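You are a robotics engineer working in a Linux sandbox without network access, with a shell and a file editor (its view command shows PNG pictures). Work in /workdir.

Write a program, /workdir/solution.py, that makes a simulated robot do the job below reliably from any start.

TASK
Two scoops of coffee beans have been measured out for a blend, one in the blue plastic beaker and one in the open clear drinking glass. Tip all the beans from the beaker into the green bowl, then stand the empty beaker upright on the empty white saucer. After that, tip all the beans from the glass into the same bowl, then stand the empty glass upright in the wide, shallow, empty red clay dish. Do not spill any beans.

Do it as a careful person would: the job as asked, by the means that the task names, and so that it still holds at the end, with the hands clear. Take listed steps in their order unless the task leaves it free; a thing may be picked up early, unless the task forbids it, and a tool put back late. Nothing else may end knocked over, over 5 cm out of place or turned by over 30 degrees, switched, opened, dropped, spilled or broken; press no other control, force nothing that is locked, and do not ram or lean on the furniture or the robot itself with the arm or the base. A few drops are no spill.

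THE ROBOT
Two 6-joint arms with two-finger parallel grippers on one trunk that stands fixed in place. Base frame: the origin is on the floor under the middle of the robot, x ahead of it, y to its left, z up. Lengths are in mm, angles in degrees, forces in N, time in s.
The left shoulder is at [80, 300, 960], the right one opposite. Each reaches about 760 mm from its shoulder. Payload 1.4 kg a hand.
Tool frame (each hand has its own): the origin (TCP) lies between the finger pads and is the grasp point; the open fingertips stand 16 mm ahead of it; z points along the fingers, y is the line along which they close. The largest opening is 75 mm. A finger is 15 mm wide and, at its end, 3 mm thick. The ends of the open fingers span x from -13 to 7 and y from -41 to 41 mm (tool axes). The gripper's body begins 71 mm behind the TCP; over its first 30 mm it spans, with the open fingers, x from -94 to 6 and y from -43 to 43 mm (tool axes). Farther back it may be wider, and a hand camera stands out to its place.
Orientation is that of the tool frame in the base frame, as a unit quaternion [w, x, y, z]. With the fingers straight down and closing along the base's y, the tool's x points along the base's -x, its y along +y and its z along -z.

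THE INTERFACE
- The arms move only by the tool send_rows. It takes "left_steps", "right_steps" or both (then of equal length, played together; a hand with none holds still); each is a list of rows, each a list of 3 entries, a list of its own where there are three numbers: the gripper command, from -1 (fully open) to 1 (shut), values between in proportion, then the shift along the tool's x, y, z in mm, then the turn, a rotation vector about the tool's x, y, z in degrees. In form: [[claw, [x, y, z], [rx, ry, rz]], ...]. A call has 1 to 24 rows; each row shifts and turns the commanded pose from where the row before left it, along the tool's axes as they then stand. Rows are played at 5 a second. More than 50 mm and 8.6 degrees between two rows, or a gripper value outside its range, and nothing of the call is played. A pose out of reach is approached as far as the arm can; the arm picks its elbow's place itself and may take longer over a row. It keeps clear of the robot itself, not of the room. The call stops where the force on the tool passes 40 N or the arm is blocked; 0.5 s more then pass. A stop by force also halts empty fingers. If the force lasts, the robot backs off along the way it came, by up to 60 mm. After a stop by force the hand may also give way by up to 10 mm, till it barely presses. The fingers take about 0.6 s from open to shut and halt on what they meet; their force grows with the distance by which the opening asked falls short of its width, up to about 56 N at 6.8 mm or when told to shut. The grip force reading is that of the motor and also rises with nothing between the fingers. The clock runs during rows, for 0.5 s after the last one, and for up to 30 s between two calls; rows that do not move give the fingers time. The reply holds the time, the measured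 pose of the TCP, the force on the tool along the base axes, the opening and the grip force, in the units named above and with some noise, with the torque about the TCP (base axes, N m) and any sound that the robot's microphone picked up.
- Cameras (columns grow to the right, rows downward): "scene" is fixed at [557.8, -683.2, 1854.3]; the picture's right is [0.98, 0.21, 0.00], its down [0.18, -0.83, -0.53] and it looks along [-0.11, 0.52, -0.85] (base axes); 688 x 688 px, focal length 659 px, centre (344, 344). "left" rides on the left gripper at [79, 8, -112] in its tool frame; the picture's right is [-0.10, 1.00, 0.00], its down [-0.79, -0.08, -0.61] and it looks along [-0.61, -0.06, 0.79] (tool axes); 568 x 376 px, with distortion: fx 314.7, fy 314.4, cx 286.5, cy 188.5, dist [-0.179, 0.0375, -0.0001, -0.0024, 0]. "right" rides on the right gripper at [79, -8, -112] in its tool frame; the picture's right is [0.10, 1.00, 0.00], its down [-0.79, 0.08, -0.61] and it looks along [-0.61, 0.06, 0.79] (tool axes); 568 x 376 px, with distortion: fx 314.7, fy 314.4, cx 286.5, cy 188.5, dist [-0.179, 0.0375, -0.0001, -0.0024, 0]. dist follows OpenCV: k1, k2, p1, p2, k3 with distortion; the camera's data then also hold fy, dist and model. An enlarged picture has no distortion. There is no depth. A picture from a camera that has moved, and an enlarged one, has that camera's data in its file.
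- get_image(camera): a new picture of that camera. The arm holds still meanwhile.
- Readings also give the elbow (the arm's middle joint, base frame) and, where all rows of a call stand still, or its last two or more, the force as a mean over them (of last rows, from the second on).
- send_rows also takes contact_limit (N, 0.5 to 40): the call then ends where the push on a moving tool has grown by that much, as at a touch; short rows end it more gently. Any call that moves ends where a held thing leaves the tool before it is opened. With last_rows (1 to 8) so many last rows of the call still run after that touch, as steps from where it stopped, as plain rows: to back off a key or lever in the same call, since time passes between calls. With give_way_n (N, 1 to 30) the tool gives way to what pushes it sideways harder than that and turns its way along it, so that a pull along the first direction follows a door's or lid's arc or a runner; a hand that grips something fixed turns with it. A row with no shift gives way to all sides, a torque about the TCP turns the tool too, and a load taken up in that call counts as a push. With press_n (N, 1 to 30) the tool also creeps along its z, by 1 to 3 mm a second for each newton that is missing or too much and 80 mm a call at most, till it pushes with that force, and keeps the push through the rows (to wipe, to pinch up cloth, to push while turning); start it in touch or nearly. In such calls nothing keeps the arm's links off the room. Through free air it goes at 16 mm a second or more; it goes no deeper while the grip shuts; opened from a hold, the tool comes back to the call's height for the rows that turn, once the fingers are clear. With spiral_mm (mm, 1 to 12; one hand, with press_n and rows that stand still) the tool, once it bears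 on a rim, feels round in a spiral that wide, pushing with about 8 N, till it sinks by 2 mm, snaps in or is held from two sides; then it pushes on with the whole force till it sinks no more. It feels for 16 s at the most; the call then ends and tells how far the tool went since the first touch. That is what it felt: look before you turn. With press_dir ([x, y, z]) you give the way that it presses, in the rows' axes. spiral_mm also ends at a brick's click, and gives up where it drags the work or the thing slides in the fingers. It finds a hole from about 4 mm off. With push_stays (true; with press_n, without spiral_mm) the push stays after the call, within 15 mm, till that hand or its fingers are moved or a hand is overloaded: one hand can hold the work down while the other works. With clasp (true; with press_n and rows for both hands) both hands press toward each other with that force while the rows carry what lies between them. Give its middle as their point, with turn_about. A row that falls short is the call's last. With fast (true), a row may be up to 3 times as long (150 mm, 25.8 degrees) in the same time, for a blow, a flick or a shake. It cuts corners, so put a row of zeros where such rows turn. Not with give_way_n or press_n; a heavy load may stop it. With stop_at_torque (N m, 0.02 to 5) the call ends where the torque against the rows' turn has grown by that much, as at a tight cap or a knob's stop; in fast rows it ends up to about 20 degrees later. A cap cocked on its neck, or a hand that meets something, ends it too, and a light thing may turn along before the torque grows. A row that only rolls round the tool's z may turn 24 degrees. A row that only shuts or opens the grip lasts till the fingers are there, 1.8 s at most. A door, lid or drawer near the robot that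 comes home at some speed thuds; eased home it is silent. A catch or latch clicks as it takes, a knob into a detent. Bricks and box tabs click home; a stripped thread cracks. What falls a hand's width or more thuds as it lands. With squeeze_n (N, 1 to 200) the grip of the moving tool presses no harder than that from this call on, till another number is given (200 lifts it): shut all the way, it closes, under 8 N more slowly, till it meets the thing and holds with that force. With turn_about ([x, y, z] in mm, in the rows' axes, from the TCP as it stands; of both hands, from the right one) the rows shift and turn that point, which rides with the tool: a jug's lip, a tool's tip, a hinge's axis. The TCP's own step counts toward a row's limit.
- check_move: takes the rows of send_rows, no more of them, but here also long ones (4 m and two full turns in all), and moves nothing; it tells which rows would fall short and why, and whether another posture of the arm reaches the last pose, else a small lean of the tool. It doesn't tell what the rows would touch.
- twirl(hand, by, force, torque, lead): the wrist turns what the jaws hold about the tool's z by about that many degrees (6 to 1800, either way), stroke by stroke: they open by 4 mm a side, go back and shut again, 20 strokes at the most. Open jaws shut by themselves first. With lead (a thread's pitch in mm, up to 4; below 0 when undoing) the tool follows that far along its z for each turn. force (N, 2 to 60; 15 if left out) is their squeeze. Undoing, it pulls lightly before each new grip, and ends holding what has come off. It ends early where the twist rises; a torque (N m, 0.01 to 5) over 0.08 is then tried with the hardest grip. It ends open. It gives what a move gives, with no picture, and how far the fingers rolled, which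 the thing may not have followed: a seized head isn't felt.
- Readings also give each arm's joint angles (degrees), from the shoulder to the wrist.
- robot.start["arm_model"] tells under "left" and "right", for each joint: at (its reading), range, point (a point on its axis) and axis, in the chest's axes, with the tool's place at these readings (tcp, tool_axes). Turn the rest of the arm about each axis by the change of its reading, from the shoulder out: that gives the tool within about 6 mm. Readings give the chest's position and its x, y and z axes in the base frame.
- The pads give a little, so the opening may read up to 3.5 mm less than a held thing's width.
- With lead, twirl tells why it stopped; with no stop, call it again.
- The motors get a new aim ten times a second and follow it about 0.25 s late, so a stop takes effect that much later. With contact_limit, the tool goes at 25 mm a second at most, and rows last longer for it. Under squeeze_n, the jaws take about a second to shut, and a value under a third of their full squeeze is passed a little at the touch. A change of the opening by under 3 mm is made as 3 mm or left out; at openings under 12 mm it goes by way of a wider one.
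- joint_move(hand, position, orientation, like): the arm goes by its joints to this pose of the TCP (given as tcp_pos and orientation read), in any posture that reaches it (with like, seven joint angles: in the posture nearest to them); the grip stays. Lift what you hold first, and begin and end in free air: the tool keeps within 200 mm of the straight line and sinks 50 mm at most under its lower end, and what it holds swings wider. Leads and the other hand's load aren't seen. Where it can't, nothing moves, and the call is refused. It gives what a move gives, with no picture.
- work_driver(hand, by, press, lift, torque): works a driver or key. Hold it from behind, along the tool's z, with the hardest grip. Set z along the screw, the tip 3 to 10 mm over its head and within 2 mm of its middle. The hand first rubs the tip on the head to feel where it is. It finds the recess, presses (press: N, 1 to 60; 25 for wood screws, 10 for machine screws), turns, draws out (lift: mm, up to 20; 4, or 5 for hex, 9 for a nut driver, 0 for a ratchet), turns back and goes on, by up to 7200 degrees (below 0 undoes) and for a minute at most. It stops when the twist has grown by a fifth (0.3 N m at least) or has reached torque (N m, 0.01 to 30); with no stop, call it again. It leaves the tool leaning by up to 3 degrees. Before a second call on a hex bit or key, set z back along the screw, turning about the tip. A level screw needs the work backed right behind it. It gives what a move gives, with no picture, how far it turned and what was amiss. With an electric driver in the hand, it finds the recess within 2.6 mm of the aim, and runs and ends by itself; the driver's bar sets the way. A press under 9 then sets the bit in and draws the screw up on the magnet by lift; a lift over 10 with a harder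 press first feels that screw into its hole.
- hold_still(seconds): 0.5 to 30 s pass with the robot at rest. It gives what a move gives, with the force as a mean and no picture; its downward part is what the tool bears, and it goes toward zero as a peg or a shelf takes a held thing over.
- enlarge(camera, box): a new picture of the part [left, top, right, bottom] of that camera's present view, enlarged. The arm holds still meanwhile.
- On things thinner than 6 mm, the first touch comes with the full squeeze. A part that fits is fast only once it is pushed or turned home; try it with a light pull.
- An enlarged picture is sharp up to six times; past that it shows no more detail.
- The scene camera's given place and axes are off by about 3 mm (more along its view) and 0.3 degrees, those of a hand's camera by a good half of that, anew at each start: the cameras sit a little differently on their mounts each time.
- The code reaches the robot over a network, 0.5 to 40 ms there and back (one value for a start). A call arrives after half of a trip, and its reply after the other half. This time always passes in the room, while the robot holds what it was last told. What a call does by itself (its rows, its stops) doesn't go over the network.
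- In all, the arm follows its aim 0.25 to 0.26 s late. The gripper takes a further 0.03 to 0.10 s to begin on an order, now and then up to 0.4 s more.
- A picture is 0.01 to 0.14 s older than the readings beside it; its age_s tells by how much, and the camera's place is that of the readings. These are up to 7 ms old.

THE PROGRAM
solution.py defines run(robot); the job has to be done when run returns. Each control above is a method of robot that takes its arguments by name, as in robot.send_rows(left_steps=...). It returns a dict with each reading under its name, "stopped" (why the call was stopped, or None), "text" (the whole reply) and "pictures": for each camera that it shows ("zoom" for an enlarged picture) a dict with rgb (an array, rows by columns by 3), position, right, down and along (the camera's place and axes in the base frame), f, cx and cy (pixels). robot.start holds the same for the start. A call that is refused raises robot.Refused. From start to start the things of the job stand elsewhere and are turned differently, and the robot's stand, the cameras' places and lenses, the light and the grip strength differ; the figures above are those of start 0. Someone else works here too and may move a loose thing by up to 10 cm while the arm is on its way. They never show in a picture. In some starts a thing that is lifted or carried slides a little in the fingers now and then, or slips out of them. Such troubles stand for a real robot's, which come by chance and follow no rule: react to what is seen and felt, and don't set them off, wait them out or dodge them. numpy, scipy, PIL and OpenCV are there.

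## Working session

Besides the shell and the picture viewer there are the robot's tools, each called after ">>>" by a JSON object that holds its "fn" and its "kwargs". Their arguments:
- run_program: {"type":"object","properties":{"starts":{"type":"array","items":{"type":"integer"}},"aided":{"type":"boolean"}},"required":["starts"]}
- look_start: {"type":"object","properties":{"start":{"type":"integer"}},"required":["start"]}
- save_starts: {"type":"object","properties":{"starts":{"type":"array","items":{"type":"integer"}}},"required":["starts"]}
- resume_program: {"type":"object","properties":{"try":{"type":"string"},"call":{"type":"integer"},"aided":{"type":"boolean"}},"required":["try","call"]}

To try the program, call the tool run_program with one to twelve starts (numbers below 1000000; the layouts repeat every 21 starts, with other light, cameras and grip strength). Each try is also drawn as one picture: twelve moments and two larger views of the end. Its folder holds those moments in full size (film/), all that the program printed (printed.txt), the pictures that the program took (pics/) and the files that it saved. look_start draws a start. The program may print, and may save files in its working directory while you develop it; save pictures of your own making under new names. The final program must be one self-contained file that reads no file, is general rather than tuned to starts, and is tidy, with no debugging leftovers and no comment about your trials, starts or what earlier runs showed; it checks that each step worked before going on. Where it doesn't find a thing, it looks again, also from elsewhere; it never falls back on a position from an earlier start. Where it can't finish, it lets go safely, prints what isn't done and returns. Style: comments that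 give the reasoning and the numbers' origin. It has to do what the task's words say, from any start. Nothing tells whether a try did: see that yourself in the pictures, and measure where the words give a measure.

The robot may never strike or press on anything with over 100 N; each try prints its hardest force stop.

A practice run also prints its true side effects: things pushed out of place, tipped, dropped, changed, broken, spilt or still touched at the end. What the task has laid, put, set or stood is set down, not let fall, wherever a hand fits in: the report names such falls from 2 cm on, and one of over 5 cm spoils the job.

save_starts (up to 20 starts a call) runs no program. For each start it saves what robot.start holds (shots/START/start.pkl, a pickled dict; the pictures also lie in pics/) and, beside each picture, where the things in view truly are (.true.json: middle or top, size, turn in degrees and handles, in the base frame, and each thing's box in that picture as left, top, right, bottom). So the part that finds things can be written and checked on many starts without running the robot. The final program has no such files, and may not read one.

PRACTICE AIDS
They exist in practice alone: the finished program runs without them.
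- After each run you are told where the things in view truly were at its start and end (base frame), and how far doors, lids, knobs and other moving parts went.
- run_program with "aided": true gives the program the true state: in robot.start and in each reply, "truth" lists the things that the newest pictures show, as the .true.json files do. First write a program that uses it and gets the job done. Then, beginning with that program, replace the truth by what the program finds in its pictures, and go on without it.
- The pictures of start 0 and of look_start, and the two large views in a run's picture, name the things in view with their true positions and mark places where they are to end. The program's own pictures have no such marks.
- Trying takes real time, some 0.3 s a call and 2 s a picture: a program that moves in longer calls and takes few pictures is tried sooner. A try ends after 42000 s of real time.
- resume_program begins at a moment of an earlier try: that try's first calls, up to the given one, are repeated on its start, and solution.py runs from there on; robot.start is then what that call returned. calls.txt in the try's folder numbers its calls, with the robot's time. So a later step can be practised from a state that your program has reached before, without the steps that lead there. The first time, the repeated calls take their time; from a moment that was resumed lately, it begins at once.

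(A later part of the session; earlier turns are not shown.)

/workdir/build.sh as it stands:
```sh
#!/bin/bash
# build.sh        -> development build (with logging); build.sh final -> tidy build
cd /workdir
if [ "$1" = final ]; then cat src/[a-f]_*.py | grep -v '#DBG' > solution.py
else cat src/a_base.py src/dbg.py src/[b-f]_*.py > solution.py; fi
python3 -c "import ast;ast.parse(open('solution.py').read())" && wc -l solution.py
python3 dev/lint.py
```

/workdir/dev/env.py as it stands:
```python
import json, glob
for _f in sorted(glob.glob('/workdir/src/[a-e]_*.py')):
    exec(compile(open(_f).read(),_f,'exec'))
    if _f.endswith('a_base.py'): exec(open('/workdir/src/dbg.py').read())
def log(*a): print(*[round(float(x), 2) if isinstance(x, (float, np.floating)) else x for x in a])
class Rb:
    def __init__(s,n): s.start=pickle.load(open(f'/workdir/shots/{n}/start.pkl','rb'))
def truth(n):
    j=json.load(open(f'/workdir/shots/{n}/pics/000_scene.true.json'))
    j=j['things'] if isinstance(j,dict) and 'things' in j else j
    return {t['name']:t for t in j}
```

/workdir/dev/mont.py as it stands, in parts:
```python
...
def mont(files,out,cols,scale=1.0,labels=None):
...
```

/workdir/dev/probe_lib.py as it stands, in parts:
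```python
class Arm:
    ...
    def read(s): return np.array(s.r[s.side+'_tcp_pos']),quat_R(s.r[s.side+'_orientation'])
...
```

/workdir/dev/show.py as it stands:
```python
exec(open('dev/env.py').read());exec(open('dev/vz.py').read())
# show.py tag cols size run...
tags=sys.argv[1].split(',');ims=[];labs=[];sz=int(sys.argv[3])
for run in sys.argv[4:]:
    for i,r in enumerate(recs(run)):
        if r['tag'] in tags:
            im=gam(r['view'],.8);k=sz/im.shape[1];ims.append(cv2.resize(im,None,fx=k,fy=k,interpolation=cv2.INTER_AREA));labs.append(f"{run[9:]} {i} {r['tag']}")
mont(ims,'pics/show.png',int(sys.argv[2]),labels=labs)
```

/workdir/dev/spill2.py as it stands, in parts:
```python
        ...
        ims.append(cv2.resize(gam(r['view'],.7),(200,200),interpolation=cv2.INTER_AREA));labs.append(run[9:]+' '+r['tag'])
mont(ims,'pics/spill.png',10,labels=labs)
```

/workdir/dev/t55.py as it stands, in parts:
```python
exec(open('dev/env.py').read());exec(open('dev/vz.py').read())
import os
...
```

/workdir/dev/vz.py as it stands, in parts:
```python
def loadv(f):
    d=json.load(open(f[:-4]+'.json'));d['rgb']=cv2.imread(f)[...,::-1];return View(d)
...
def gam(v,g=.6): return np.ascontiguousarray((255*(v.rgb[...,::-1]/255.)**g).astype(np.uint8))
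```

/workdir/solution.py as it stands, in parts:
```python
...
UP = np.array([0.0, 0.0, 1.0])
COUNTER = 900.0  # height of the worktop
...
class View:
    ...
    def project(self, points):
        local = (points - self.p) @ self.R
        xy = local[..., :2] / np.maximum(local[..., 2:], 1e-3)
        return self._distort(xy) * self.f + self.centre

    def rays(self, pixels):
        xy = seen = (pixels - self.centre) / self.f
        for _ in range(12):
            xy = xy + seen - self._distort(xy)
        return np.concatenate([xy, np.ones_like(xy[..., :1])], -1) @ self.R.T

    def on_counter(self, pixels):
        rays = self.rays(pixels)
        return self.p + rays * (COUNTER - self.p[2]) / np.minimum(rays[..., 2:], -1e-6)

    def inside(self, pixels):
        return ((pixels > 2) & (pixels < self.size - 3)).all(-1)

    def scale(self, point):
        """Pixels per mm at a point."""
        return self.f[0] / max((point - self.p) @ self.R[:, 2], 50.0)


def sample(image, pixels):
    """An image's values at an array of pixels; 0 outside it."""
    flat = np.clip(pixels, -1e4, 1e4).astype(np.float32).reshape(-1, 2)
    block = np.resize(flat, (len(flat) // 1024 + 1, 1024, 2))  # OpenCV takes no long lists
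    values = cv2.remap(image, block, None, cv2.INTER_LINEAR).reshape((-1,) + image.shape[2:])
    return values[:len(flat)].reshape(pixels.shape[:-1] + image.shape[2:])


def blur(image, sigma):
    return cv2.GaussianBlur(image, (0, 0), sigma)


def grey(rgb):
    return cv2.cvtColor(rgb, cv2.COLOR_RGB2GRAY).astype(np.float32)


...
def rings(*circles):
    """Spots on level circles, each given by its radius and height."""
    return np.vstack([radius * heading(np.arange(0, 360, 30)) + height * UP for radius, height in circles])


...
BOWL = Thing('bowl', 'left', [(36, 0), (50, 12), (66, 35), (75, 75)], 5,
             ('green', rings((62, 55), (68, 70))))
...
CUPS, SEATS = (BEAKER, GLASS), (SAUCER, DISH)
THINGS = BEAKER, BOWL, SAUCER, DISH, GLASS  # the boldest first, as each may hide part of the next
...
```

View /workdir/pics/show.png

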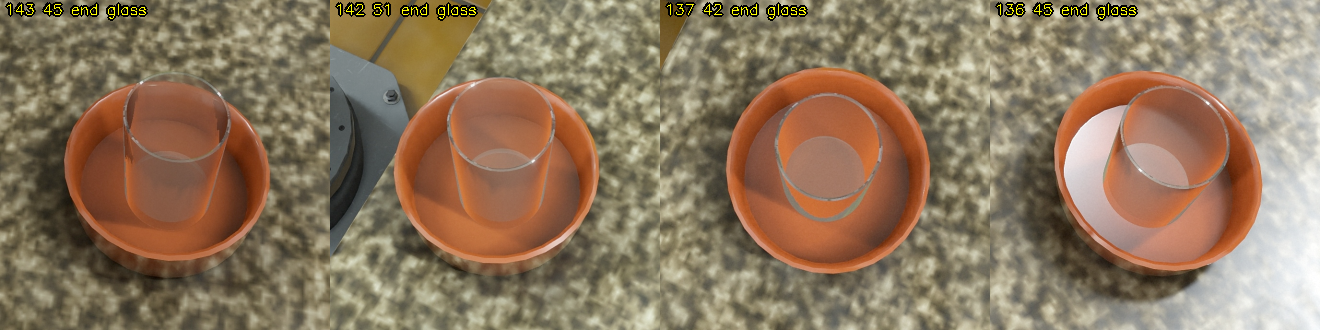

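```bash
cd /workdir && ./build.sh final && grep -n -i -E 'DBG|log\(|keep\(|state\(|open\(|pickle|truth|trial|start [0-9]|earlier run|TODO' solution.py; awk 'length>120' solution.py | wc -l; python3 -m pyflakes solution.py 2>&1 | head -3; grep -n "print(" solution.py | cut -c1-140; cp solution.py dev/final_v1.py
cat > dev/spill3.py <<'E'
# for the final build: strays (last zooms against the first tiles), looks into the cups, end views
exec(open('dev/env.py').read());exec(open('dev/vz.py').read())
ims=[];labs=[]
for run in sys.argv[1:]:
    F_={int(f.split('/')[-1][:3]):f for f in sorted(glob.glob(f'runs/{run}/pics/*.png'))}
    zs=[f for f in F_.values() if 'zoom' in f];T=[loadv(f) for f in zs[:4]];L=[loadv(f) for f in zs[-5:]]
    isz=lambda i:'zoom' in F_.get(i,'')
    shows={F_[h].split('_')[-1]:loadv(F_[h+6]) for h in F_ if not isz(h) and all(isz(h+k) for k in(1,2,4,6)) and h+3 not in F_ and h+5 not in F_}
    feet={}
    for t,v in zip(THINGS,L):
        r=v.rays(v.size/2.);feet[t]=v.p+r*(COUNTER+t.height/2+(4 if t in CUPS else 0)-v.p[2])/r[2]-t.height/2*UP
    found=[]
    for v in L:
        k=v.size[0]/300;px=(np.stack(np.meshgrid(np.arange(300),np.arange(300)),-1)+.5)*k-.5
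        P=v.on_counter(px);old=np.zeros((300,300,3),np.uint8)
        for z in T:
            q=z.project(P);s=z.inside(q);old[s]=sample(z.rgb,q)[s]
        new=cv2.resize(v.rgb,(300,300),interpolation=cv2.INTER_AREA)
        a=blur(grey(old),1.2);b=blur(grey(new),1.2);ratio=(b+6)/(a+6)
        rel=ratio/cv2.medianBlur((np.clip(ratio,0,2)*120).astype(np.uint8),31).astype(np.float32).clip(1)*120
        m=((rel<0.62)&(b<0.6*np.median(b))).astype(np.uint8)
        for t in CUPS: cv2.fillConvexPoly(m,cv2.convexHull((v.project(feet[t]+rings(*[(x+5,h) for x,h in t.profile]))/k).astype(np.int32)),0)
        cv2.fillConvexPoly(m,cv2.convexHull((v.project(feet[BOWL]+rings((75,75)))/k).astype(np.int32)),0)
        n,_,st,c=cv2.connectedComponentsWithStats(cv2.morphologyEx(m,cv2.MORPH_OPEN,np.ones((3,3),np.uint8)))
        for s,u in zip(st[1:],c[1:]):
            W=P[int(u[1]),int(u[0])];A_=s[4]*k*k/v.scale(W)**2
            if 10<A_<400 and not any(np.linalg.norm(W-q)<25 for q in found):
                found.append(W)
                if len(found)<=4:
                    cut=lambda w:cv2.resize(cv2.getRectSubPix(np.ascontiguousarray(w[...,::-1]),(70,35),tuple(u)),(200,100),interpolation=cv2.INTER_CUBIC)
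                    ims.append(np.vstack([cut(old),cut(new)]));labs.append(f'{run[9:]} {W[0]:.0f},{W[1]:.0f}')
    print(run[9:],len(found),'cand',len(shows),'shows',end='; ')
    for tag,v in ('beaker',shows.get('left.png')),('saucer',L[0]),('bowl',L[1]),('dish',L[4]):
        if v: ims.append(cv2.resize(gam(v,.7),(200,200),interpolation=cv2.INTER_AREA));labs.append(run[9:]+' '+tag)
mont(ims,'pics/spill.png',10,labels=labs)
E
```

```text
1245 solution.py
unknown attrs set() | unused [] []
0
python3.13: No module named pyflakes
1191:                print(f'Looking again: {setback}.')
1224:                print(f'The {arm.side} hand stays where it is: {trouble}.')
1229:                print(f'Not done: the {cup.name} has not been emptied into the bowl.')
1231:                print(f'Not done: the {cup.name} has not been seen standing on the {seat.name}.')
1233:            print(f'Not sure: {doubt}.')
1235:            print('Done: the beans are in the bowl, and both cups stand in their places.')
1243:        print(f'Giving up: {trouble}.')
```

```bash
cd /workdir && grep -n -A4 "def steady_look" solution.py; tail -22 solution.py; python3 - <<'E'
import re
s=open('/workdir/solution.py').read()
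print('triple blanks',len(re.findall(r'\n\n\n\n',s)),'trailing',len(re.findall(r' \n',s)))
E
```

```text
1017:    def steady_look(self, arm):
1018-        arm.settle()
1019-        return arm.look(self.scene.counter)
1020-
1021-    def has_slid(self, arm, view, limit=4):
                print(f'The {arm.side} hand stays where it is: {trouble}.')

    def report(self):
        for cup, seat in zip(CUPS, SEATS):
            if not (self.scene and cup in self.scene.emptied):
                print(f'Not done: the {cup.name} has not been emptied into the bowl.')
            if cup not in self.seated:
                print(f'Not done: the {cup.name} has not been seen standing on the {seat.name}.')
        for doubt in self.doubts:
            print(f'Not sure: {doubt}.')
        if self.seated == set(CUPS) and not self.doubts:
            print('Done: the beans are in the bowl, and both cups stand in their places.')


def run(robot):
    job = Job(robot)
    try:
        job.work()
    except (Trouble, robot.Refused) as trouble:
        print(f'Giving up: {trouble}.')
        job.wind_up()
    job.report()
triple blanks 0 trailing 0
```

>>> {"fn": "run_program", "kwargs": {"starts": [148,149,150,151,152,153,154,155,156,157,158,159]}}

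```text
start 148: the program ran to its end; ended at 276 s after 246 calls; force stops 0; side effects: none; picture: runs/025_start148/film.png
truly, at the start (base frame, mm): tooth mug middle [517.0, 65.0, 945.0], turned 94.0 degrees; green bowl middle [555.0, -59.0, 938.0], turned 180.0 degrees; saucer middle [621.0, 259.0, 908.0], turned -144.0 degrees; juice glass middle [605.0, -191.0, 945.0], turned -162.0 degrees; clay dish middle [524.0, -355.0, 918.0], turned 101.0 degrees; cutlery top drawer middle [602.0, 250.0, 760.0], slid to 0.0 (shut 0.0, open 270.0); linen top drawer middle [601.0, -360.0, 738.0], slid to 0.0 (shut 0.0, open 270.0); cutlery second drawer middle [602.0, 250.0, 597.0], slid to 0.0 (shut 0.0, open 270.0); small clay dish middle [760.0, 370.0, 920.0], turned 90.0 degrees; oven temperature dial middle [203.0, 607.0, 795.0], turned to 0.0 degrees (shut 0.0, open 260.0); sauce bowl middle [770.0, 210.0, 930.0], turned 90.0 degrees; spray bottle middle [300.0, 670.0, 1035.0], turned 90.0 degrees; spray bottle trigger middle [300.0, 633.0, 1125.0], turned to -0.0 degrees (shut 0.0, open 20.0); piece of cured cheese middle [836.0, 346.0, 919.0], turned -150.0 degrees
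truly, at the end (base frame, mm): tooth mug middle [619.0, 257.0, 950.0], turned 123.0 degrees; green bowl middle [555.0, -59.0, 938.0], turned 180.0 degrees; saucer middle [621.0, 259.0, 908.0], turned -144.0 degrees; juice glass middle [526.0, -353.0, 949.0], turned 169.0 degrees; clay dish middle [524.0, -355.0, 918.0], turned 101.0 degrees; spray bottle trigger middle [300.0, 633.0, 1125.0], turned to -0.0 degrees (shut 0.0, open 20.0); spray bottle middle [300.0, 670.0, 1035.0], turned 90.0 degrees; oven temperature dial middle [203.0, 607.0, 795.0], turned to 0.0 degrees (shut 0.0, open 260.0)
truly, parts that move: cutlery top drawer slides from 0 (shut) to 270 (open) mm: 0 at the start, 0 to 0 on the way, 0 at the end; linen top drawer slides from 0 (shut) to 270 (open) mm: 0 at the start, 0 to 0 on the way, 0 at the end; cutlery second drawer slides from 0 (shut) to 270 (open) mm: 0 at the start, 0 to 0 on the way, 0 at the end; oven temperature dial turns from 0 (shut) to 260 (open) degrees: 0 at the start, 0 to 0 on the way, 0 at the end; spray bottle trigger turns from 0 (shut) to 20 (open) degrees: -0 at the start, -0 to -0 on the way, -0 at the end
Done: the beans are in the bowl, and both cups stand in their places.

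start 149: the program ran to its end; ended at 273 s after 255 calls; force stops 0; side effects: none; picture: runs/025_start149/film.png
truly, at the start (base frame, mm): tooth mug middle [623.0, 114.0, 945.0], turned -89.0 degrees; green bowl middle [560.0, -12.0, 938.0], turned -176.0 degrees; saucer middle [566.0, 339.0, 908.0], turned -173.0 degrees; juice glass middle [493.0, -197.0, 945.0], turned -66.0 degrees; clay dish middle [581.0, -356.0, 918.0], turned -129.0 degrees; cutlery top drawer middle [602.0, 350.0, 760.0], slid to 0.0 (shut 0.0, open 270.0); linen top drawer middle [601.0, -260.0, 738.0], slid to 0.0 (shut 0.0, open 270.0); cutlery second drawer middle [602.0, 350.0, 597.0], slid to 0.0 (shut 0.0, open 270.0); sauce bowl middle [770.0, 310.0, 930.0], turned 90.0 degrees; small clay dish middle [760.0, 470.0, 920.0], turned 90.0 degrees; orange half middle [790.0, -440.0, 930.0], turned 90.0 degrees; tomato middle [800.0, 180.0, 928.0], turned 88.0 degrees; linen middle drawer middle [597.0, -260.0, 512.0], slid to -0.0 (shut 0.0, open 270.0); tomato middle [802.0, 121.0, 926.0], turned 93.0 degrees
truly, at the end (base frame, mm): tooth mug middle [562.0, 341.0, 950.0], turned -51.0 degrees; green bowl middle [560.0, -12.0, 938.0], turned -176.0 degrees; saucer middle [566.0, 339.0, 908.0], turned -173.0 degrees; juice glass middle [581.0, -355.0, 949.0], turned -86.0 degrees; clay dish middle [581.0, -356.0, 918.0], turned -129.0 degrees
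truly, parts that move: cutlery top drawer slides from 0 (shut) to 270 (open) mm: 0 at the start, 0 to 0 on the way, 0 at the end; linen top drawer slides from 0 (shut) to 270 (open) mm: 0 at the start, 0 to 0 on the way, 0 at the end; cutlery second drawer slides from 0 (shut) to 270 (open) mm: 0 at the start, 0 to 0 on the way, 0 at the end; linen middle drawer slides from 0 (shut) to 270 (open) mm: -0 at the start, -0 to -0 on the way, -0 at the end; oven temperature dial turns from 0 (shut) to 260 (open) degrees: 0 at the start, 0 to 0 on the way, 0 at the end
Done: the beans are in the bowl, and both cups stand in their places.

start 150: the program ran to its end; ended at 258 s after 233 calls; force stops 0; side effects: none; picture: runs/025_start150/film.png
truly, at the start (base frame, mm): tooth mug middle [519.0, 137.0, 945.0], turned -107.0 degrees; green bowl middle [596.0, -81.0, 938.0], turned 172.0 degrees; saucer middle [640.0, 150.0, 908.0], turned 90.0 degrees; juice glass middle [512.0, -249.0, 945.0], turned -176.0 degrees; clay dish middle [554.0, -447.0, 918.0], turned 154.0 degrees; cutlery top drawer middle [602.0, 250.0, 760.0], slid to 0.0 (shut 0.0, open 270.0); linen top drawer middle [601.0, -360.0, 738.0], slid to 0.0 (shut 0.0, open 270.0); cutlery second drawer middle [602.0, 250.0, 597.0], slid to 0.0 (shut 0.0, open 270.0); sauce bowl middle [770.0, 210.0, 930.0], turned 90.0 degrees
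truly, at the end (base frame, mm): tooth mug middle [640.0, 149.0, 950.0], turned -102.0 degrees; green bowl middle [596.0, -81.0, 938.0], turned 173.0 degrees; saucer middle [640.0, 150.0, 908.0], turned 90.0 degrees; juice glass middle [556.0, -446.0, 949.0], turned 163.0 degrees; clay dish middle [554.0, -447.0, 918.0], turned 154.0 degrees
truly, parts that move: cutlery top drawer slides from 0 (shut) to 270 (open) mm: 0 at the start, 0 to 0 on the way, 0 at the end; linen top drawer slides from 0 (shut) to 270 (open) mm: 0 at the start, 0 to 0 on the way, 0 at the end; cutlery second drawer slides from 0 (shut) to 270 (open) mm: 0 at the start, 0 to 0 on the way, 0 at the end
Done: the beans are in the bowl, and both cups stand in their places.

start 151: the program ran to its end; ended at 271 s after 248 calls; force stops 0; side effects: none; picture: runs/025_start151/film.png
truly, at the start (base frame, mm): tooth mug middle [502.0, 78.0, 945.0], turned -12.0 degrees; green bowl middle [634.0, 25.0, 938.0], turned 94.0 degrees; saucer middle [591.0, 349.0, 908.0], turned -144.0 degrees; juice glass middle [545.0, -120.0, 945.0], turned -20.0 degrees; clay dish middle [622.0, -271.0, 918.0], turned -30.0 degrees; cutlery top drawer middle [602.0, 350.0, 760.0], slid to 0.0 (shut 0.0, open 270.0); linen top drawer middle [601.0, -260.0, 738.0], slid to 0.0 (shut 0.0, open 270.0); cutlery second drawer middle [602.0, 350.0, 597.0], slid to 0.0 (shut 0.0, open 270.0); sauce bowl middle [770.0, 310.0, 930.0], turned 90.0 degrees; orange half middle [790.0, -440.0, 930.0], turned 90.0 degrees; tomato middle [800.0, 180.0, 928.0], turned 88.0 degrees; linen middle drawer middle [597.0, -260.0, 512.0], slid to -0.0 (shut 0.0, open 270.0); tomato middle [802.0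, 121.0, 926.0], turned 93.0 degrees
truly, at the end (base frame, mm): tooth mug middle [592.0, 346.0, 950.0], turned 19.0 degrees; green bowl middle [634.0, 25.0, 938.0], turned 94.0 degrees; saucer middle [591.0, 349.0, 908.0], turned -144.0 degrees; juice glass middle [621.0, -271.0, 949.0], turned -38.0 degrees; clay dish middle [622.0, -271.0, 918.0], turned -30.0 degrees; oven temperature dial middle [203.0, 707.0, 795.0], turned to 0.0 degrees (shut 0.0, open 260.0); croquette middle [63.0, 790.0, 915.0], turned 91.0 degrees; croquette middle [28.0, 788.0, 916.0], turned 91.0 degrees; plate of croquettes middle [30.0, 790.0, 908.0], turned 90.0 degrees; croquette middle [-7.0, 790.0, 914.0], turned 94.0 degrees
truly, parts that move: cutlery top drawer slides from 0 (shut) to 270 (open) mm: 0 at the start, 0 to 0 on the way, 0 at the end; linen top drawer slides from 0 (shut) to 270 (open) mm: 0 at the start, 0 to 0 on the way, 0 at the end; cutlery second drawer slides from 0 (shut) to 270 (open) mm: 0 at the start, 0 to 0 on the way, 0 at the end; linen middle drawer slides from 0 (shut) to 270 (open) mm: -0 at the start, -0 to -0 on the way, -0 at the end; oven temperature dial turns from 0 (shut) to 260 (open) degrees: 0 at the start, 0 to 0 on the way, 0 at the end; spray bottle trigger turns from 0 (shut) to 20 (open) degrees: -0 at the start, -0 to -0 on the way, -0 at the end
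Done: the beans are in the bowl, and both cups stand in their places.

start 152: the program ran to its end; ended at 269 s after 247 calls; force stops 0; side effects: none; picture: runs/025_start152/film.png
truly, at the start (base frame, mm): tooth mug middle [671.0, 74.0, 945.0], turned 157.0 degrees; green bowl middle [604.0, -85.0, 938.0], turned -53.0 degrees; saucer middle [550.0, 226.0, 908.0], turned -30.0 degrees; juice glass middle [514.0, -252.0, 945.0], turned 117.0 degrees; clay dish middle [659.0, -369.0, 918.0], turned 102.0 degrees; cutlery top drawer middle [602.0, 250.0, 760.0], slid to 0.0 (shut 0.0, open 270.0); linen top drawer middle [601.0, -360.0, 738.0], slid to 0.0 (shut 0.0, open 270.0); cutlery second drawer middle [602.0, 250.0, 597.0], slid to 0.0 (shut 0.0, open 270.0); small clay dish middle [760.0, 370.0, 920.0], turned 90.0 degrees; sauce bowl middle [770.0, 210.0, 930.0], turned 90.0 degrees
truly, at the end (base frame, mm): tooth mug middle [552.0, 226.0, 950.0], turned 172.0 degrees; green bowl middle [604.0, -85.0, 938.0], turned -53.0 degrees; saucer middle [550.0, 226.0, 908.0], turned -31.0 degrees; juice glass middle [660.0, -370.0, 949.0], turned 100.0 degrees; clay dish middle [659.0, -369.0, 918.0], turned 102.0 degrees
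truly, parts that move: cutlery top drawer slides from 0 (shut) to 270 (open) mm: 0 at the start, 0 to 0 on the way, 0 at the end; linen top drawer slides from 0 (shut) to 270 (open) mm: 0 at the start, 0 to 0 on the way, 0 at the end; cutlery second drawer slides from 0 (shut) to 270 (open) mm: 0 at the start, 0 to 0 on the way, 0 at the end
Done: the beans are in the bowl, and both cups stand in their places.

start 153: the program ran to its end; ended at 268 s after 245 calls; force stops 0; side effects: none; picture: runs/025_start153/film.png
truly, at the start (base frame, mm): tooth mug middle [522.0, 165.0, 945.0], turned -62.0 degrees; green bowl middle [582.0, 12.0, 938.0], turned -74.0 degrees; saucer middle [571.0, 298.0, 908.0], turned -68.0 degrees; juice glass middle [500.0, -153.0, 945.0], turned 5.0 degrees; clay dish middle [582.0, -337.0, 918.0], turned -171.0 degrees; cutlery top drawer middle [602.0, 350.0, 760.0], slid to 0.0 (shut 0.0, open 270.0); linen top drawer middle [601.0, -260.0, 738.0], slid to 0.0 (shut 0.0, open 270.0); cutlery second drawer middle [602.0, 350.0, 597.0], slid to 0.0 (shut 0.0, open 270.0); sauce bowl middle [770.0, 310.0, 930.0], turned 90.0 degrees; orange half middle [790.0, -440.0, 930.0], turned 90.0 degrees; tomato middle [800.0, 180.0, 928.0], turned 88.0 degrees; linen middle drawer middle [597.0, -260.0, 512.0], slid to -0.0 (shut 0.0, open 270.0); tomato middle [802.0, 121.0, 926.0], turned 93.0 degrees
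truly, at the end (base frame, mm): tooth mug middle [574.0, 298.0, 950.0], turned -47.0 degrees; green bowl middle [582.0, 12.0, 938.0], turned -74.0 degrees; saucer middle [571.0, 298.0, 908.0], turned -68.0 degrees; juice glass middle [583.0, -336.0, 949.0], turned -19.0 degrees; clay dish middle [582.0, -337.0, 918.0], turned -171.0 degrees
truly, parts that move: cutlery top drawer slides from 0 (shut) to 270 (open) mm: 0 at the start, 0 to 0 on the way, 0 at the end; linen top drawer slides from 0 (shut) to 270 (open) mm: 0 at the start, 0 to 0 on the way, 0 at the end; cutlery second drawer slides from 0 (shut) to 270 (open) mm: 0 at the start, 0 to 0 on the way, 0 at the end; linen middle drawer slides from 0 (shut) to 270 (open) mm: -0 at the start, -0 to -0 on the way, -0 at the end
Done: the beans are in the bowl, and both cups stand in their places.

start 154: the program ran to its end; ended at 276 s after 267 calls; force stops 0; side effects: none; picture: runs/025_start154/film.png
truly, at the start (base frame, mm): tooth mug middle [507.0, 241.0, 945.0], turned -71.0 degrees; green bowl middle [613.0, 14.0, 938.0], turned -160.0 degrees; saucer middle [640.0, 230.0, 908.0], turned 1.0 degrees; juice glass middle [564.0, -142.0, 945.0], turned 103.0 degrees; clay dish middle [567.0, -288.0, 918.0], turned -7.0 degrees; linen top drawer middle [601.0, -310.0, 738.0], slid to 0.0 (shut 0.0, open 270.0); cutlery top drawer middle [602.0, 300.0, 760.0], slid to 0.0 (shut 0.0, open 270.0); cutlery second drawer middle [602.0, 300.0, 597.0], slid to 0.0 (shut 0.0, open 270.0); linen middle drawer middle [597.0, -310.0, 512.0], slid to -0.0 (shut 0.0, open 270.0); jar of coffee beans middle [800.0, -150.0, 954.0], turned -90.0 degrees; orange half middle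 [790.0, -490.0, 930.0], turned 90.0 degrees
truly, at the end (base frame, mm): tooth mug middle [637.0, 228.0, 950.0], turned -71.0 degrees; green bowl middle [613.0, 14.0, 938.0], turned -160.0 degrees; saucer middle [640.0, 230.0, 908.0], turned 1.0 degrees; juice glass middle [570.0, -287.0, 949.0], turned 87.0 degrees; clay dish middle [567.0, -288.0, 918.0], turned -7.0 degrees
truly, parts that move: linen top drawer slides from 0 (shut) to 270 (open) mm: 0 at the start, 0 to 0 on the way, 0 at the end; cutlery top drawer slides from 0 (shut) to 270 (open) mm: 0 at the start, 0 to 0 on the way, 0 at the end; cutlery second drawer slides from 0 (shut) to 270 (open) mm: 0 at the start, 0 to 0 on the way, 0 at the end; linen middle drawer slides from 0 (shut) to 270 (open) mm: -0 at the start, -0 to -0 on the way, -0 at the end
Done: the beans are in the bowl, and both cups stand in their places.

start 155: the program ran to its end; ended at 287 s after 260 calls; force stops 0; side effects: none; picture: runs/025_start155/film.png
truly, at the start (base frame, mm): tooth mug middle [580.0, 214.0, 945.0], turned -168.0 degrees; green bowl middle [605.0, -22.0, 938.0], turned -172.0 degrees; saucer middle [695.0, 134.0, 908.0], turned 1.0 degrees; juice glass middle [565.0, -166.0, 945.0], turned 9.0 degrees; clay dish middle [707.0, -213.0, 918.0], turned 15.0 degrees; cutlery top drawer middle [652.0, 300.0, 760.0], slid to 0.0 (shut 0.0, open 270.0); linen top drawer middle [651.0, -310.0, 738.0], slid to 0.0 (shut 0.0, open 270.0); cutlery second drawer middle [652.0, 300.0, 597.0], slid to 0.0 (shut 0.0, open 270.0); oven temperature dial middle [253.0, 657.0, 795.0], turned to 0.0 degrees (shut 0.0, open 260.0); sauce bowl middle [820.0, 260.0, 930.0],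 turned 90.0 degrees; small clay dish middle [810.0, 420.0, 920.0], turned 90.0 degrees; spray bottle middle [350.0, 720.0, 1035.0], turned 90.0 degrees; linen middle drawer middle [647.0, -310.0, 512.0], slid to -0.0 (shut 0.0, open 270.0)
truly, at the end (base frame, mm): tooth mug middle [695.0, 131.0, 950.0], turned -169.0 degrees; green bowl middle [605.0, -22.0, 938.0], turned -172.0 degrees; saucer middle [695.0, 134.0, 908.0], turned 1.0 degrees; juice glass middle [708.0, -212.0, 949.0], turned 8.0 degrees; clay dish middle [706.0, -213.0, 918.0], turned 16.0 degrees; spray bottle middle [350.0, 720.0, 1035.0], turned 90.0 degrees; croquette middle [113.0, 740.0, 915.0], turned 91.0 degrees; oven temperature dial middle [253.0, 657.0, 795.0], turned to 0.0 degrees (shut 0.0, open 260.0); plate of croquettes middle [80.0, 740.0, 908.0], turned 90.0 degrees; deep fryer heat dial middle [235.0, 883.0, 990.0], turned to 270.0 degrees (shut 270.0, open 0.0); oven mode dial middle [-87.0, 657.0, 795.0], turned to 0.0 degrees (shut 0.0, open 270.0); measuring jug middle [-99.0, 800.0, 965.0], turned 0.0 degrees
truly, parts that move: cutlery top drawer slides from 0 (shut) to 270 (open) mm: 0 at the start, 0 to 0 on the way, 0 at the end; linen top drawer slides from 0 (shut) to 270 (open) mm: 0 at the start, 0 to 0 on the way, 0 at the end; cutlery second drawer slides from 0 (shut) to 270 (open) mm: 0 at the start, 0 to 0 on the way, 0 at the end; oven temperature dial turns from 0 (shut) to 260 (open) degrees: 0 at the start, 0 to 0 on the way, 0 at the end; linen middle drawer slides from 0 (shut) to 270 (open) mm: -0 at the start, -0 to -0 on the way, -0 at the end; deep fryer heat dial turns from 270 (shut) to 0 (open) degrees: 270 at the start, 270 to 270 on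 the way, 270 at the end; oven mode dial turns from 0 (shut) to 270 (open) degrees: 0 at the start, 0 to 0 on the way, 0 at the end; spray bottle trigger turns from 0 (shut) to 20 (open) degrees: -0 at the start, -0 to -0 on the way, -0 at the end
Done: the beans are in the bowl, and both cups stand in their places.

start 156: the program ran to its end; ended at 272 s after 247 calls; force stops 0; side effects: none; picture: runs/025_start156/film.png
truly, at the start (base frame, mm): tooth mug middle [605.0, 112.0, 945.0], turned -2.0 degrees; green bowl middle [600.0, -20.0, 938.0], turned 90.0 degrees; saucer middle [532.0, 257.0, 908.0], turned 123.0 degrees; juice glass middle [505.0, -165.0, 945.0], turned -36.0 degrees; clay dish middle [595.0, -338.0, 918.0], turned -44.0 degrees; cutlery top drawer middle [602.0, 300.0, 760.0], slid to 0.0 (shut 0.0, open 270.0); linen top drawer middle [601.0, -310.0, 738.0], slid to 0.0 (shut 0.0, open 270.0); cutlery second drawer middle [602.0, 300.0, 597.0], slid to 0.0 (shut 0.0, open 270.0); sauce bowl middle [770.0, 260.0, 930.0], turned 90.0 degrees; small clay dish middle [760.0, 420.0, 920.0], turned 90.0 degrees; linen middle drawer middle [597.0, -310.0, 512.0], slid to -0.0 (shut 0.0, open 270.0); jar of coffee beans middle [800.0, -150.0, 954.0], turned -90.0 degrees; orange half middle [790.0, -490.0, 930.0], turned 90.0 degrees; tomato middle [800.0, 130.0, 928.0], turned 88.0 degrees; lid of the coffee beans jar middle [800.0, -150.0, 1004.0], turned -90.0 degrees
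truly, at the end (base frame, mm): tooth mug middle [536.0, 256.0, 950.0], turned 20.0 degrees; green bowl middle [600.0, -20.0, 938.0], turned 90.0 degrees; saucer middle [532.0, 257.0, 908.0], turned 123.0 degrees; juice glass middle [595.0, -337.0, 949.0], turned -56.0 degrees; clay dish middle [595.0, -338.0, 918.0], turned -44.0 degrees
truly, parts that move: cutlery top drawer slides from 0 (shut) to 270 (open) mm: 0 at the start, 0 to 0 on the way, 0 at the end; linen top drawer slides from 0 (shut) to 270 (open) mm: 0 at the start, 0 to 0 on the way, 0 at the end; cutlery second drawer slides from 0 (shut) to 270 (open) mm: 0 at the start, 0 to 0 on the way, 0 at the end; linen middle drawer slides from 0 (shut) to 270 (open) mm: -0 at the start, -0 to -0 on the way, -0 at the end; spray bottle trigger turns from 0 (shut) to 20 (open) degrees: -0 at the start, -0 to -0 on the way, -0 at the end; oven temperature dial turns from 0 (shut) to 260 (open) degrees: 0 at the start, 0 to 0 on the way, 0 at the end; deep fryer heat dial turns from 270 (shut) to 0 (open) degrees: 270 at the start, 270 to 270 on the way, 270 at the end
Done: the beans are in the bowl, and both cups stand in their places.

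start 157: the program ran to its end; ended at 270 s after 254 calls; force stops 0; side effects: none; picture: runs/025_start157/film.png
truly, at the start (base frame, mm): tooth mug middle [500.0, 161.0, 945.0], turned -151.0 degrees; green bowl middle [590.0, -56.0, 938.0], turned -67.0 degrees; saucer middle [632.0, 136.0, 908.0], turned -100.0 degrees; juice glass middle [660.0, -253.0, 945.0], turned 8.0 degrees; clay dish middle [609.0, -411.0, 918.0], turned 15.0 degrees; cutlery top drawer middle [602.0, 250.0, 760.0], slid to 0.0 (shut 0.0, open 270.0); linen top drawer middle [601.0, -360.0, 738.0], slid to 0.0 (shut 0.0, open 270.0); cutlery second drawer middle [602.0, 250.0, 597.0], slid to 0.0 (shut 0.0, open 270.0); oven temperature dial middle [203.0, 607.0, 795.0], turned to 0.0 degrees (shut 0.0, open 260.0); small clay dish middle [760.0, 370.0, 920.0], turned 90.0 degrees; sauce bowl middle [770.0, 210.0, 930.0], turned 90.0 degrees; spray bottle middle [300.0, 670.0, 1035.0], turned 90.0 degrees; spray bottle trigger middle [300.0, 633.0, 1125.0], turned to -0.0 degrees (shut 0.0, open 20.0); jar of coffee beans middle [800.0, -200.0, 954.0], turned -90.0 degrees; linen middle drawer middle [597.0, -360.0, 512.0], slid to -0.0 (shut 0.0, open 270.0); lid of the coffee beans jar middle [800.0, -200.0, 1004.0], turned -90.0 degrees
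truly, at the end (base frame, mm): tooth mug middle [631.0, 132.0, 950.0], turned -145.0 degrees; green bowl middle [590.0, -56.0, 938.0], turned -67.0 degrees; saucer middle [632.0, 136.0, 908.0], turned -100.0 degrees; juice glass middle [607.0, -412.0, 949.0], turned -10.0 degrees; clay dish middle [609.0, -411.0, 918.0], turned 15.0 degrees; spray bottle trigger middle [300.0, 633.0, 1125.0], turned to -0.0 degrees (shut 0.0, open 20.0); spray bottle middle [300.0, 670.0, 1035.0], turned 90.0 degrees; oven temperature dial middle [203.0, 607.0, 795.0], turned to 0.0 degrees (shut 0.0, open 260.0); deep fryer heat dial middle [185.0, 833.0, 990.0], turned to 270.0 degrees (shut 270.0, open 0.0)
truly, parts that move: cutlery top drawer slides from 0 (shut) to 270 (open) mm: 0 at the start, 0 to 0 on the way, 0 at the end; linen top drawer slides from 0 (shut) to 270 (open) mm: 0 at the start, 0 to 0 on the way, 0 at the end; cutlery second drawer slides from 0 (shut) to 270 (open) mm: 0 at the start, 0 to 0 on the way, 0 at the end; oven temperature dial turns from 0 (shut) to 260 (open) degrees: 0 at the start, 0 to 0 on the way, 0 at the end; spray bottle trigger turns from 0 (shut) to 20 (open) degrees: -0 at the start, -0 to -0 on the way, -0 at the end; linen middle drawer slides from 0 (shut) to 270 (open) mm: -0 at the start, -0 to -0 on the way, -0 at the end; deep fryer heat dial turns from 270 (shut) to 0 (open) degrees: 270 at the start, 270 to 270 on the way, 270 at the end
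Done: the beans are in the bowl, and both cups stand in their places.

start 158: the program ran to its end; ended at 278 s after 259 calls; force stops 0; side effects: none; picture: runs/025_start158/film.png
truly, at the start (base frame, mm): tooth mug middle [540.0, 165.0, 945.0], turned -15.0 degrees; green bowl middle [576.0, 27.0, 938.0], turned 100.0 degrees; saucer middle [629.0, 312.0, 908.0], turned 157.0 degrees; juice glass middle [629.0, -126.0, 945.0], turned -66.0 degrees; clay dish middle [641.0, -260.0, 918.0], turned -97.0 degrees; cutlery top drawer middle [652.0, 350.0, 760.0], slid to 0.0 (shut 0.0, open 270.0); linen top drawer middle [651.0, -260.0, 738.0], slid to 0.0 (shut 0.0, open 270.0); cutlery second drawer middle [652.0, 350.0, 597.0], slid to 0.0 (shut 0.0, open 270.0); sauce bowl middle [820.0, 310.0, 930.0], turned 90.0 degrees; small clay dish middle [810.0, 470.0, 920.0], turned 90.0 degrees; linen middle drawer middle [647.0, -260.0, 512.0], slid to -0.0 (shut 0.0, open 270.0)
truly, at the end (base frame, mm): tooth mug middle [629.0, 312.0, 950.0], turned 2.0 degrees; green bowl middle [576.0, 27.0, 938.0], turned 100.0 degrees; saucer middle [629.0, 312.0, 908.0], turned 157.0 degrees; juice glass middle [639.0, -259.0, 949.0], turned -79.0 degrees; clay dish middle [641.0, -260.0, 918.0], turned -97.0 degrees; spray bottle trigger middle [350.0, 733.0, 1125.0], turned to -0.0 degrees (shut 0.0, open 20.0); spray bottle middle [350.0, 770.0, 1035.0], turned 90.0 degrees; oven temperature dial middle [253.0, 707.0, 795.0], turned to 0.0 degrees (shut 0.0, open 260.0); croquette middle [113.0, 790.0, 915.0], turned 91.0 degrees; croquette middle [78.0, 788.0, 916.0], turned 91.0 degrees; plate of croquettes middle [80.0, 790.0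, 908.0], turned 90.0 degrees; croquette middle [43.0, 790.0, 914.0], turned 94.0 degrees; oven mode dial middle [-87.0, 707.0, 795.0], turned to 0.0 degrees (shut 0.0, open 270.0)
truly, parts that move: cutlery top drawer slides from 0 (shut) to 270 (open) mm: 0 at the start, 0 to 0 on the way, 0 at the end; linen top drawer slides from 0 (shut) to 270 (open) mm: 0 at the start, 0 to 0 on the way, 0 at the end; cutlery second drawer slides from 0 (shut) to 270 (open) mm: 0 at the start, 0 to 0 on the way, 0 at the end; linen middle drawer slides from 0 (shut) to 270 (open) mm: -0 at the start, -0 to -0 on the way, -0 at the end; spray bottle trigger turns from 0 (shut) to 20 (open) degrees: -0 at the start, -0 to -0 on the way, -0 at the end; oven mode dial turns from 0 (shut) to 270 (open) degrees: 0 at the start, 0 to 0 on the way, 0 at the end; oven temperature dial turns from 0 (shut) to 260 (open) degrees: 0 at the start, 0 to 0 on the way, 0 at the end; deep fryer heat dial turns from 270 (shut) to 0 (open) degrees: 270 at the start, 270 to 270 on the way, 270 at the end
Done: the beans are in the bowl, and both cups stand in their places.

start 159: the program ran to its end; ended at 278 s after 252 calls; force stops 0; side effects: none; picture: runs/025_start159/film.png
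truly, at the start (base frame, mm): tooth mug middle [555.0, 141.0, 945.0], turned -111.0 degrees; green bowl middle [563.0, -55.0, 938.0], turned -88.0 degrees; saucer middle [681.0, 202.0, 908.0], turned 174.0 degrees; juice glass middle [619.0, -218.0, 945.0], turned 4.0 degrees; clay dish middle [614.0, -411.0, 918.0], turned 28.0 degrees; cutlery top drawer middle [652.0, 250.0, 760.0], slid to 0.0 (shut 0.0, open 270.0); linen top drawer middle [651.0, -360.0, 738.0], slid to 0.0 (shut 0.0, open 270.0); oven temperature dial middle [253.0, 607.0, 795.0], turned to 0.0 degrees (shut 0.0, open 260.0); spray bottle middle [350.0, 670.0, 1035.0], turned 90.0 degrees; cutlery second drawer middle [652.0, 250.0, 597.0], slid to 0.0 (shut 0.0, open 270.0); spray bottle trigger middle [350.0, 633.0, 1125.0], turned to -0.0 degrees (shut 0.0, open 20.0); small clay dish middle [810.0, 370.0, 920.0], turned 90.0 degrees; sauce bowl middle [820.0, 210.0, 930.0], turned 90.0 degrees
truly, at the end (base frame, mm): tooth mug middle [679.0, 197.0, 950.0], turned -103.0 degrees; green bowl middle [563.0, -55.0, 938.0], turned -88.0 degrees; saucer middle [681.0, 202.0, 908.0], turned 174.0 degrees; juice glass middle [617.0, -410.0, 949.0], turned -15.0 degrees; clay dish middle [614.0, -411.0, 918.0], turned 28.0 degrees; spray bottle trigger middle [350.0, 633.0, 1125.0], turned to -0.0 degrees (shut 0.0, open 20.0); spray bottle middle [350.0, 670.0, 1035.0], turned 90.0 degrees; croquette middle [113.0, 690.0, 915.0], turned 91.0 degrees; croquette middle [78.0, 688.0, 916.0], turned 91.0 degrees; plate of croquettes middle [80.0, 690.0, 908.0], turned 90.0 degrees; croquette middle [43.0, 690.0, 914.0], turned 94.0 degrees; oven temperature dial middle [253.0, 607.0, 795.0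], turned to 0.0 degrees (shut 0.0, open 260.0); deep fryer heat dial middle [235.0, 833.0, 990.0], turned to 270.0 degrees (shut 270.0, open 0.0); oven mode dial middle [-87.0, 607.0, 795.0], turned to 0.0 degrees (shut 0.0, open 270.0); measuring jug middle [-99.0, 750.0, 965.0], turned 0.0 degrees
truly, parts that move: cutlery top drawer slides from 0 (shut) to 270 (open) mm: 0 at the start, 0 to 0 on the way, 0 at the end; linen top drawer slides from 0 (shut) to 270 (open) mm: 0 at the start, 0 to 0 on the way, 0 at the end; oven temperature dial turns from 0 (shut) to 260 (open) degrees: 0 at the start, 0 to 0 on the way, 0 at the end; cutlery second drawer slides from 0 (shut) to 270 (open) mm: 0 at the start, 0 to 0 on the way, 0 at the end; spray bottle trigger turns from 0 (shut) to 20 (open) degrees: -0 at the start, -0 to -0 on the way, -0 at the end; deep fryer heat dial turns from 270 (shut) to 0 (open) degrees: 270 at the start, 270 to 270 on the way, 270 at the end; oven mode dial turns from 0 (shut) to 270 (open) degrees: 0 at the start, 0 to 0 on the way, 0 at the end
Done: the beans are in the bowl, and both cups stand in their places.
```

```bash
cd /workdir && cmp solution.py runs/025_start159/solution.py && echo same-file && python3 dev/spill3.py $(cd runs; ls -d 025_*) 2>&1 | tail -5 | cut -c1-500
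```

```text
same-file
148 1 cand 2 shows; 149 3 cand 2 shows; 150 0 cand 1 shows; 151 0 cand 2 shows; 152 0 cand 2 shows; 153 0 cand 0 shows; 154 3 cand 2 shows; 155 0 cand 2 shows; 156 0 cand 2 shows; 157 1 cand 1 shows; 158 1 cand 1 shows; 159 0 cand 1 shows; 
```

View /workdir/pics/spill.png

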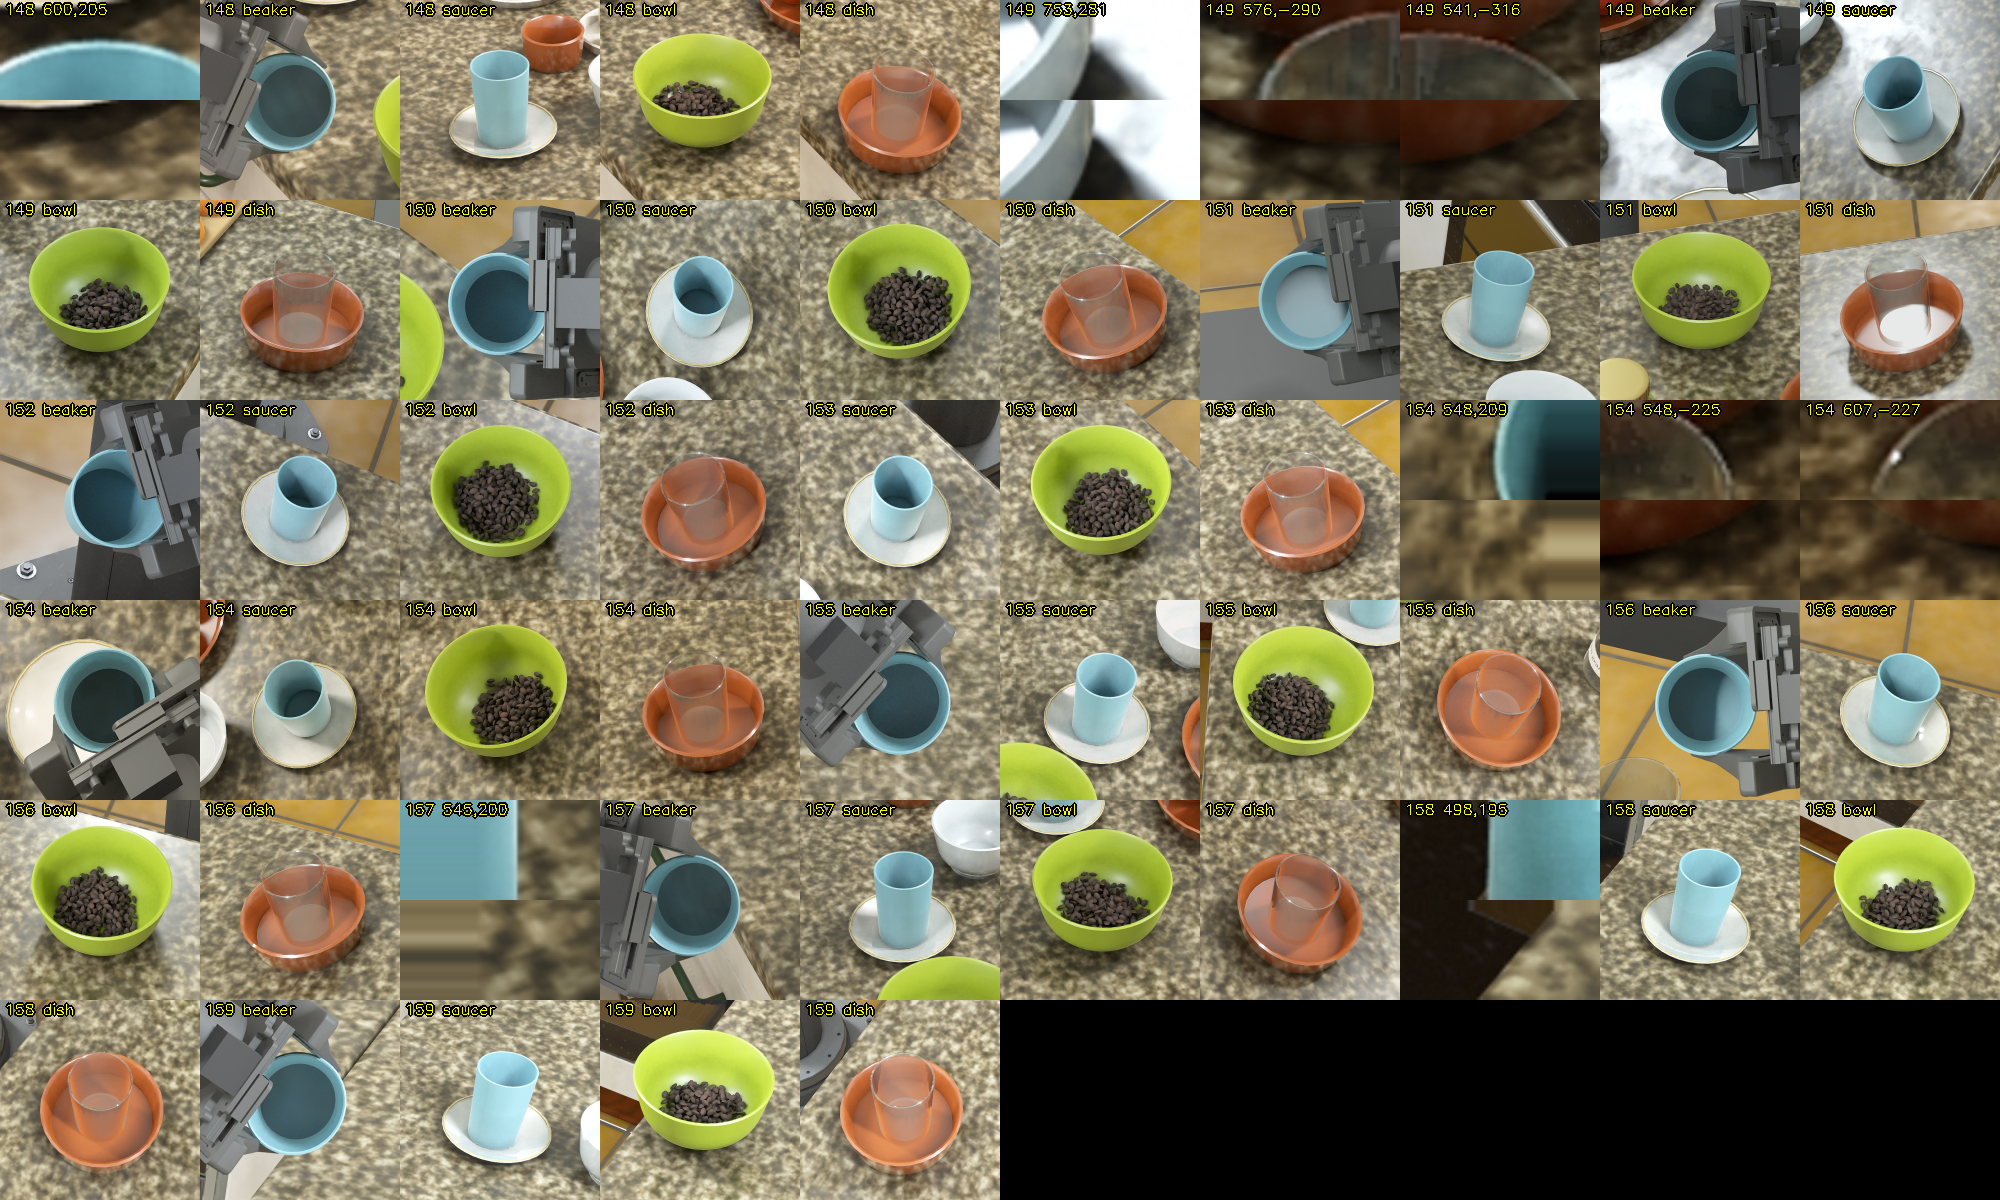

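```bash
cd /workdir && python3 - <<'E'
exec(open('dev/env.py').read());exec(open('dev/vz.py').read())
ims=[];labs=[]
for run in '025_start153','025_start158':
    F_={int(f.split('/')[-1][:3]):f for f in sorted(glob.glob(f'runs/{run}/pics/*.png'))}
    ks=sorted(F_); gap=next(b for a,b in zip(ks,ks[1:]) if b-a>11 and a>60)   # first picture after the beaker's pour
    for k in [k for k in ks if k>gap][1:4]:
        ims.append(cv2.resize(gam(loadv(F_[k]),.7),(220,220),interpolation=cv2.INTER_AREA));labs.append(f'{run[9:]} {k}')
mont(ims,'pics/show.png',6,labels=labs)
E
```

```text
(no output)
```

View /workdir/pics/show.png

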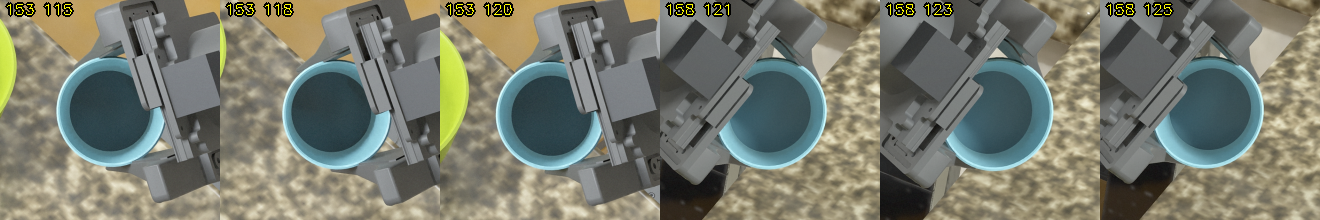

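```bash
cd /workdir && for r in runs/012_* runs/016_*; do t=$(grep -v '^Done' $r/printed.txt | cut -c1-90 | uniq -c | tr -s ' ' | tr '\n' '|' | cut -c1-330); [ -n "$t" ] && echo "${r:5} $t"; done; cmp solution.py dev/final_v1.py && echo final-in-place; python3 dev/show.py 'end glass' 12 160 $(cd runs; ls -d 012_*) 2>&1 | tail -1
```

```text
012_start100  1 Giving up: the hand has no room for the glass at [ 538. -274.].| 1 Not done: the glass has not been seen standing on the dish.|
012_start105  16 Looking again: the glass has been moved.| 1 Giving up: too many setbacks with the glass.| 1 Not done: the glass has not been emptied into the bowl.| 1 Not done: the glass has not been seen standing on the dish.|
012_start106  1 Looking again: the beaker has slid too far and needs a new grip.|
016_start114  1 Looking again: the glass is out of sight.|
final-in-place
```

View /workdir/pics/show.png

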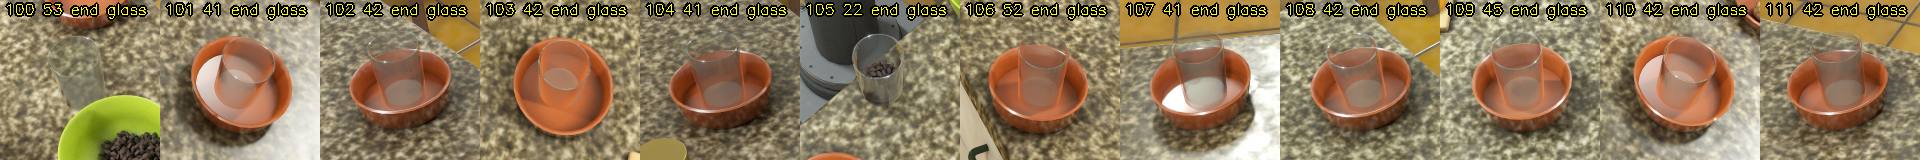

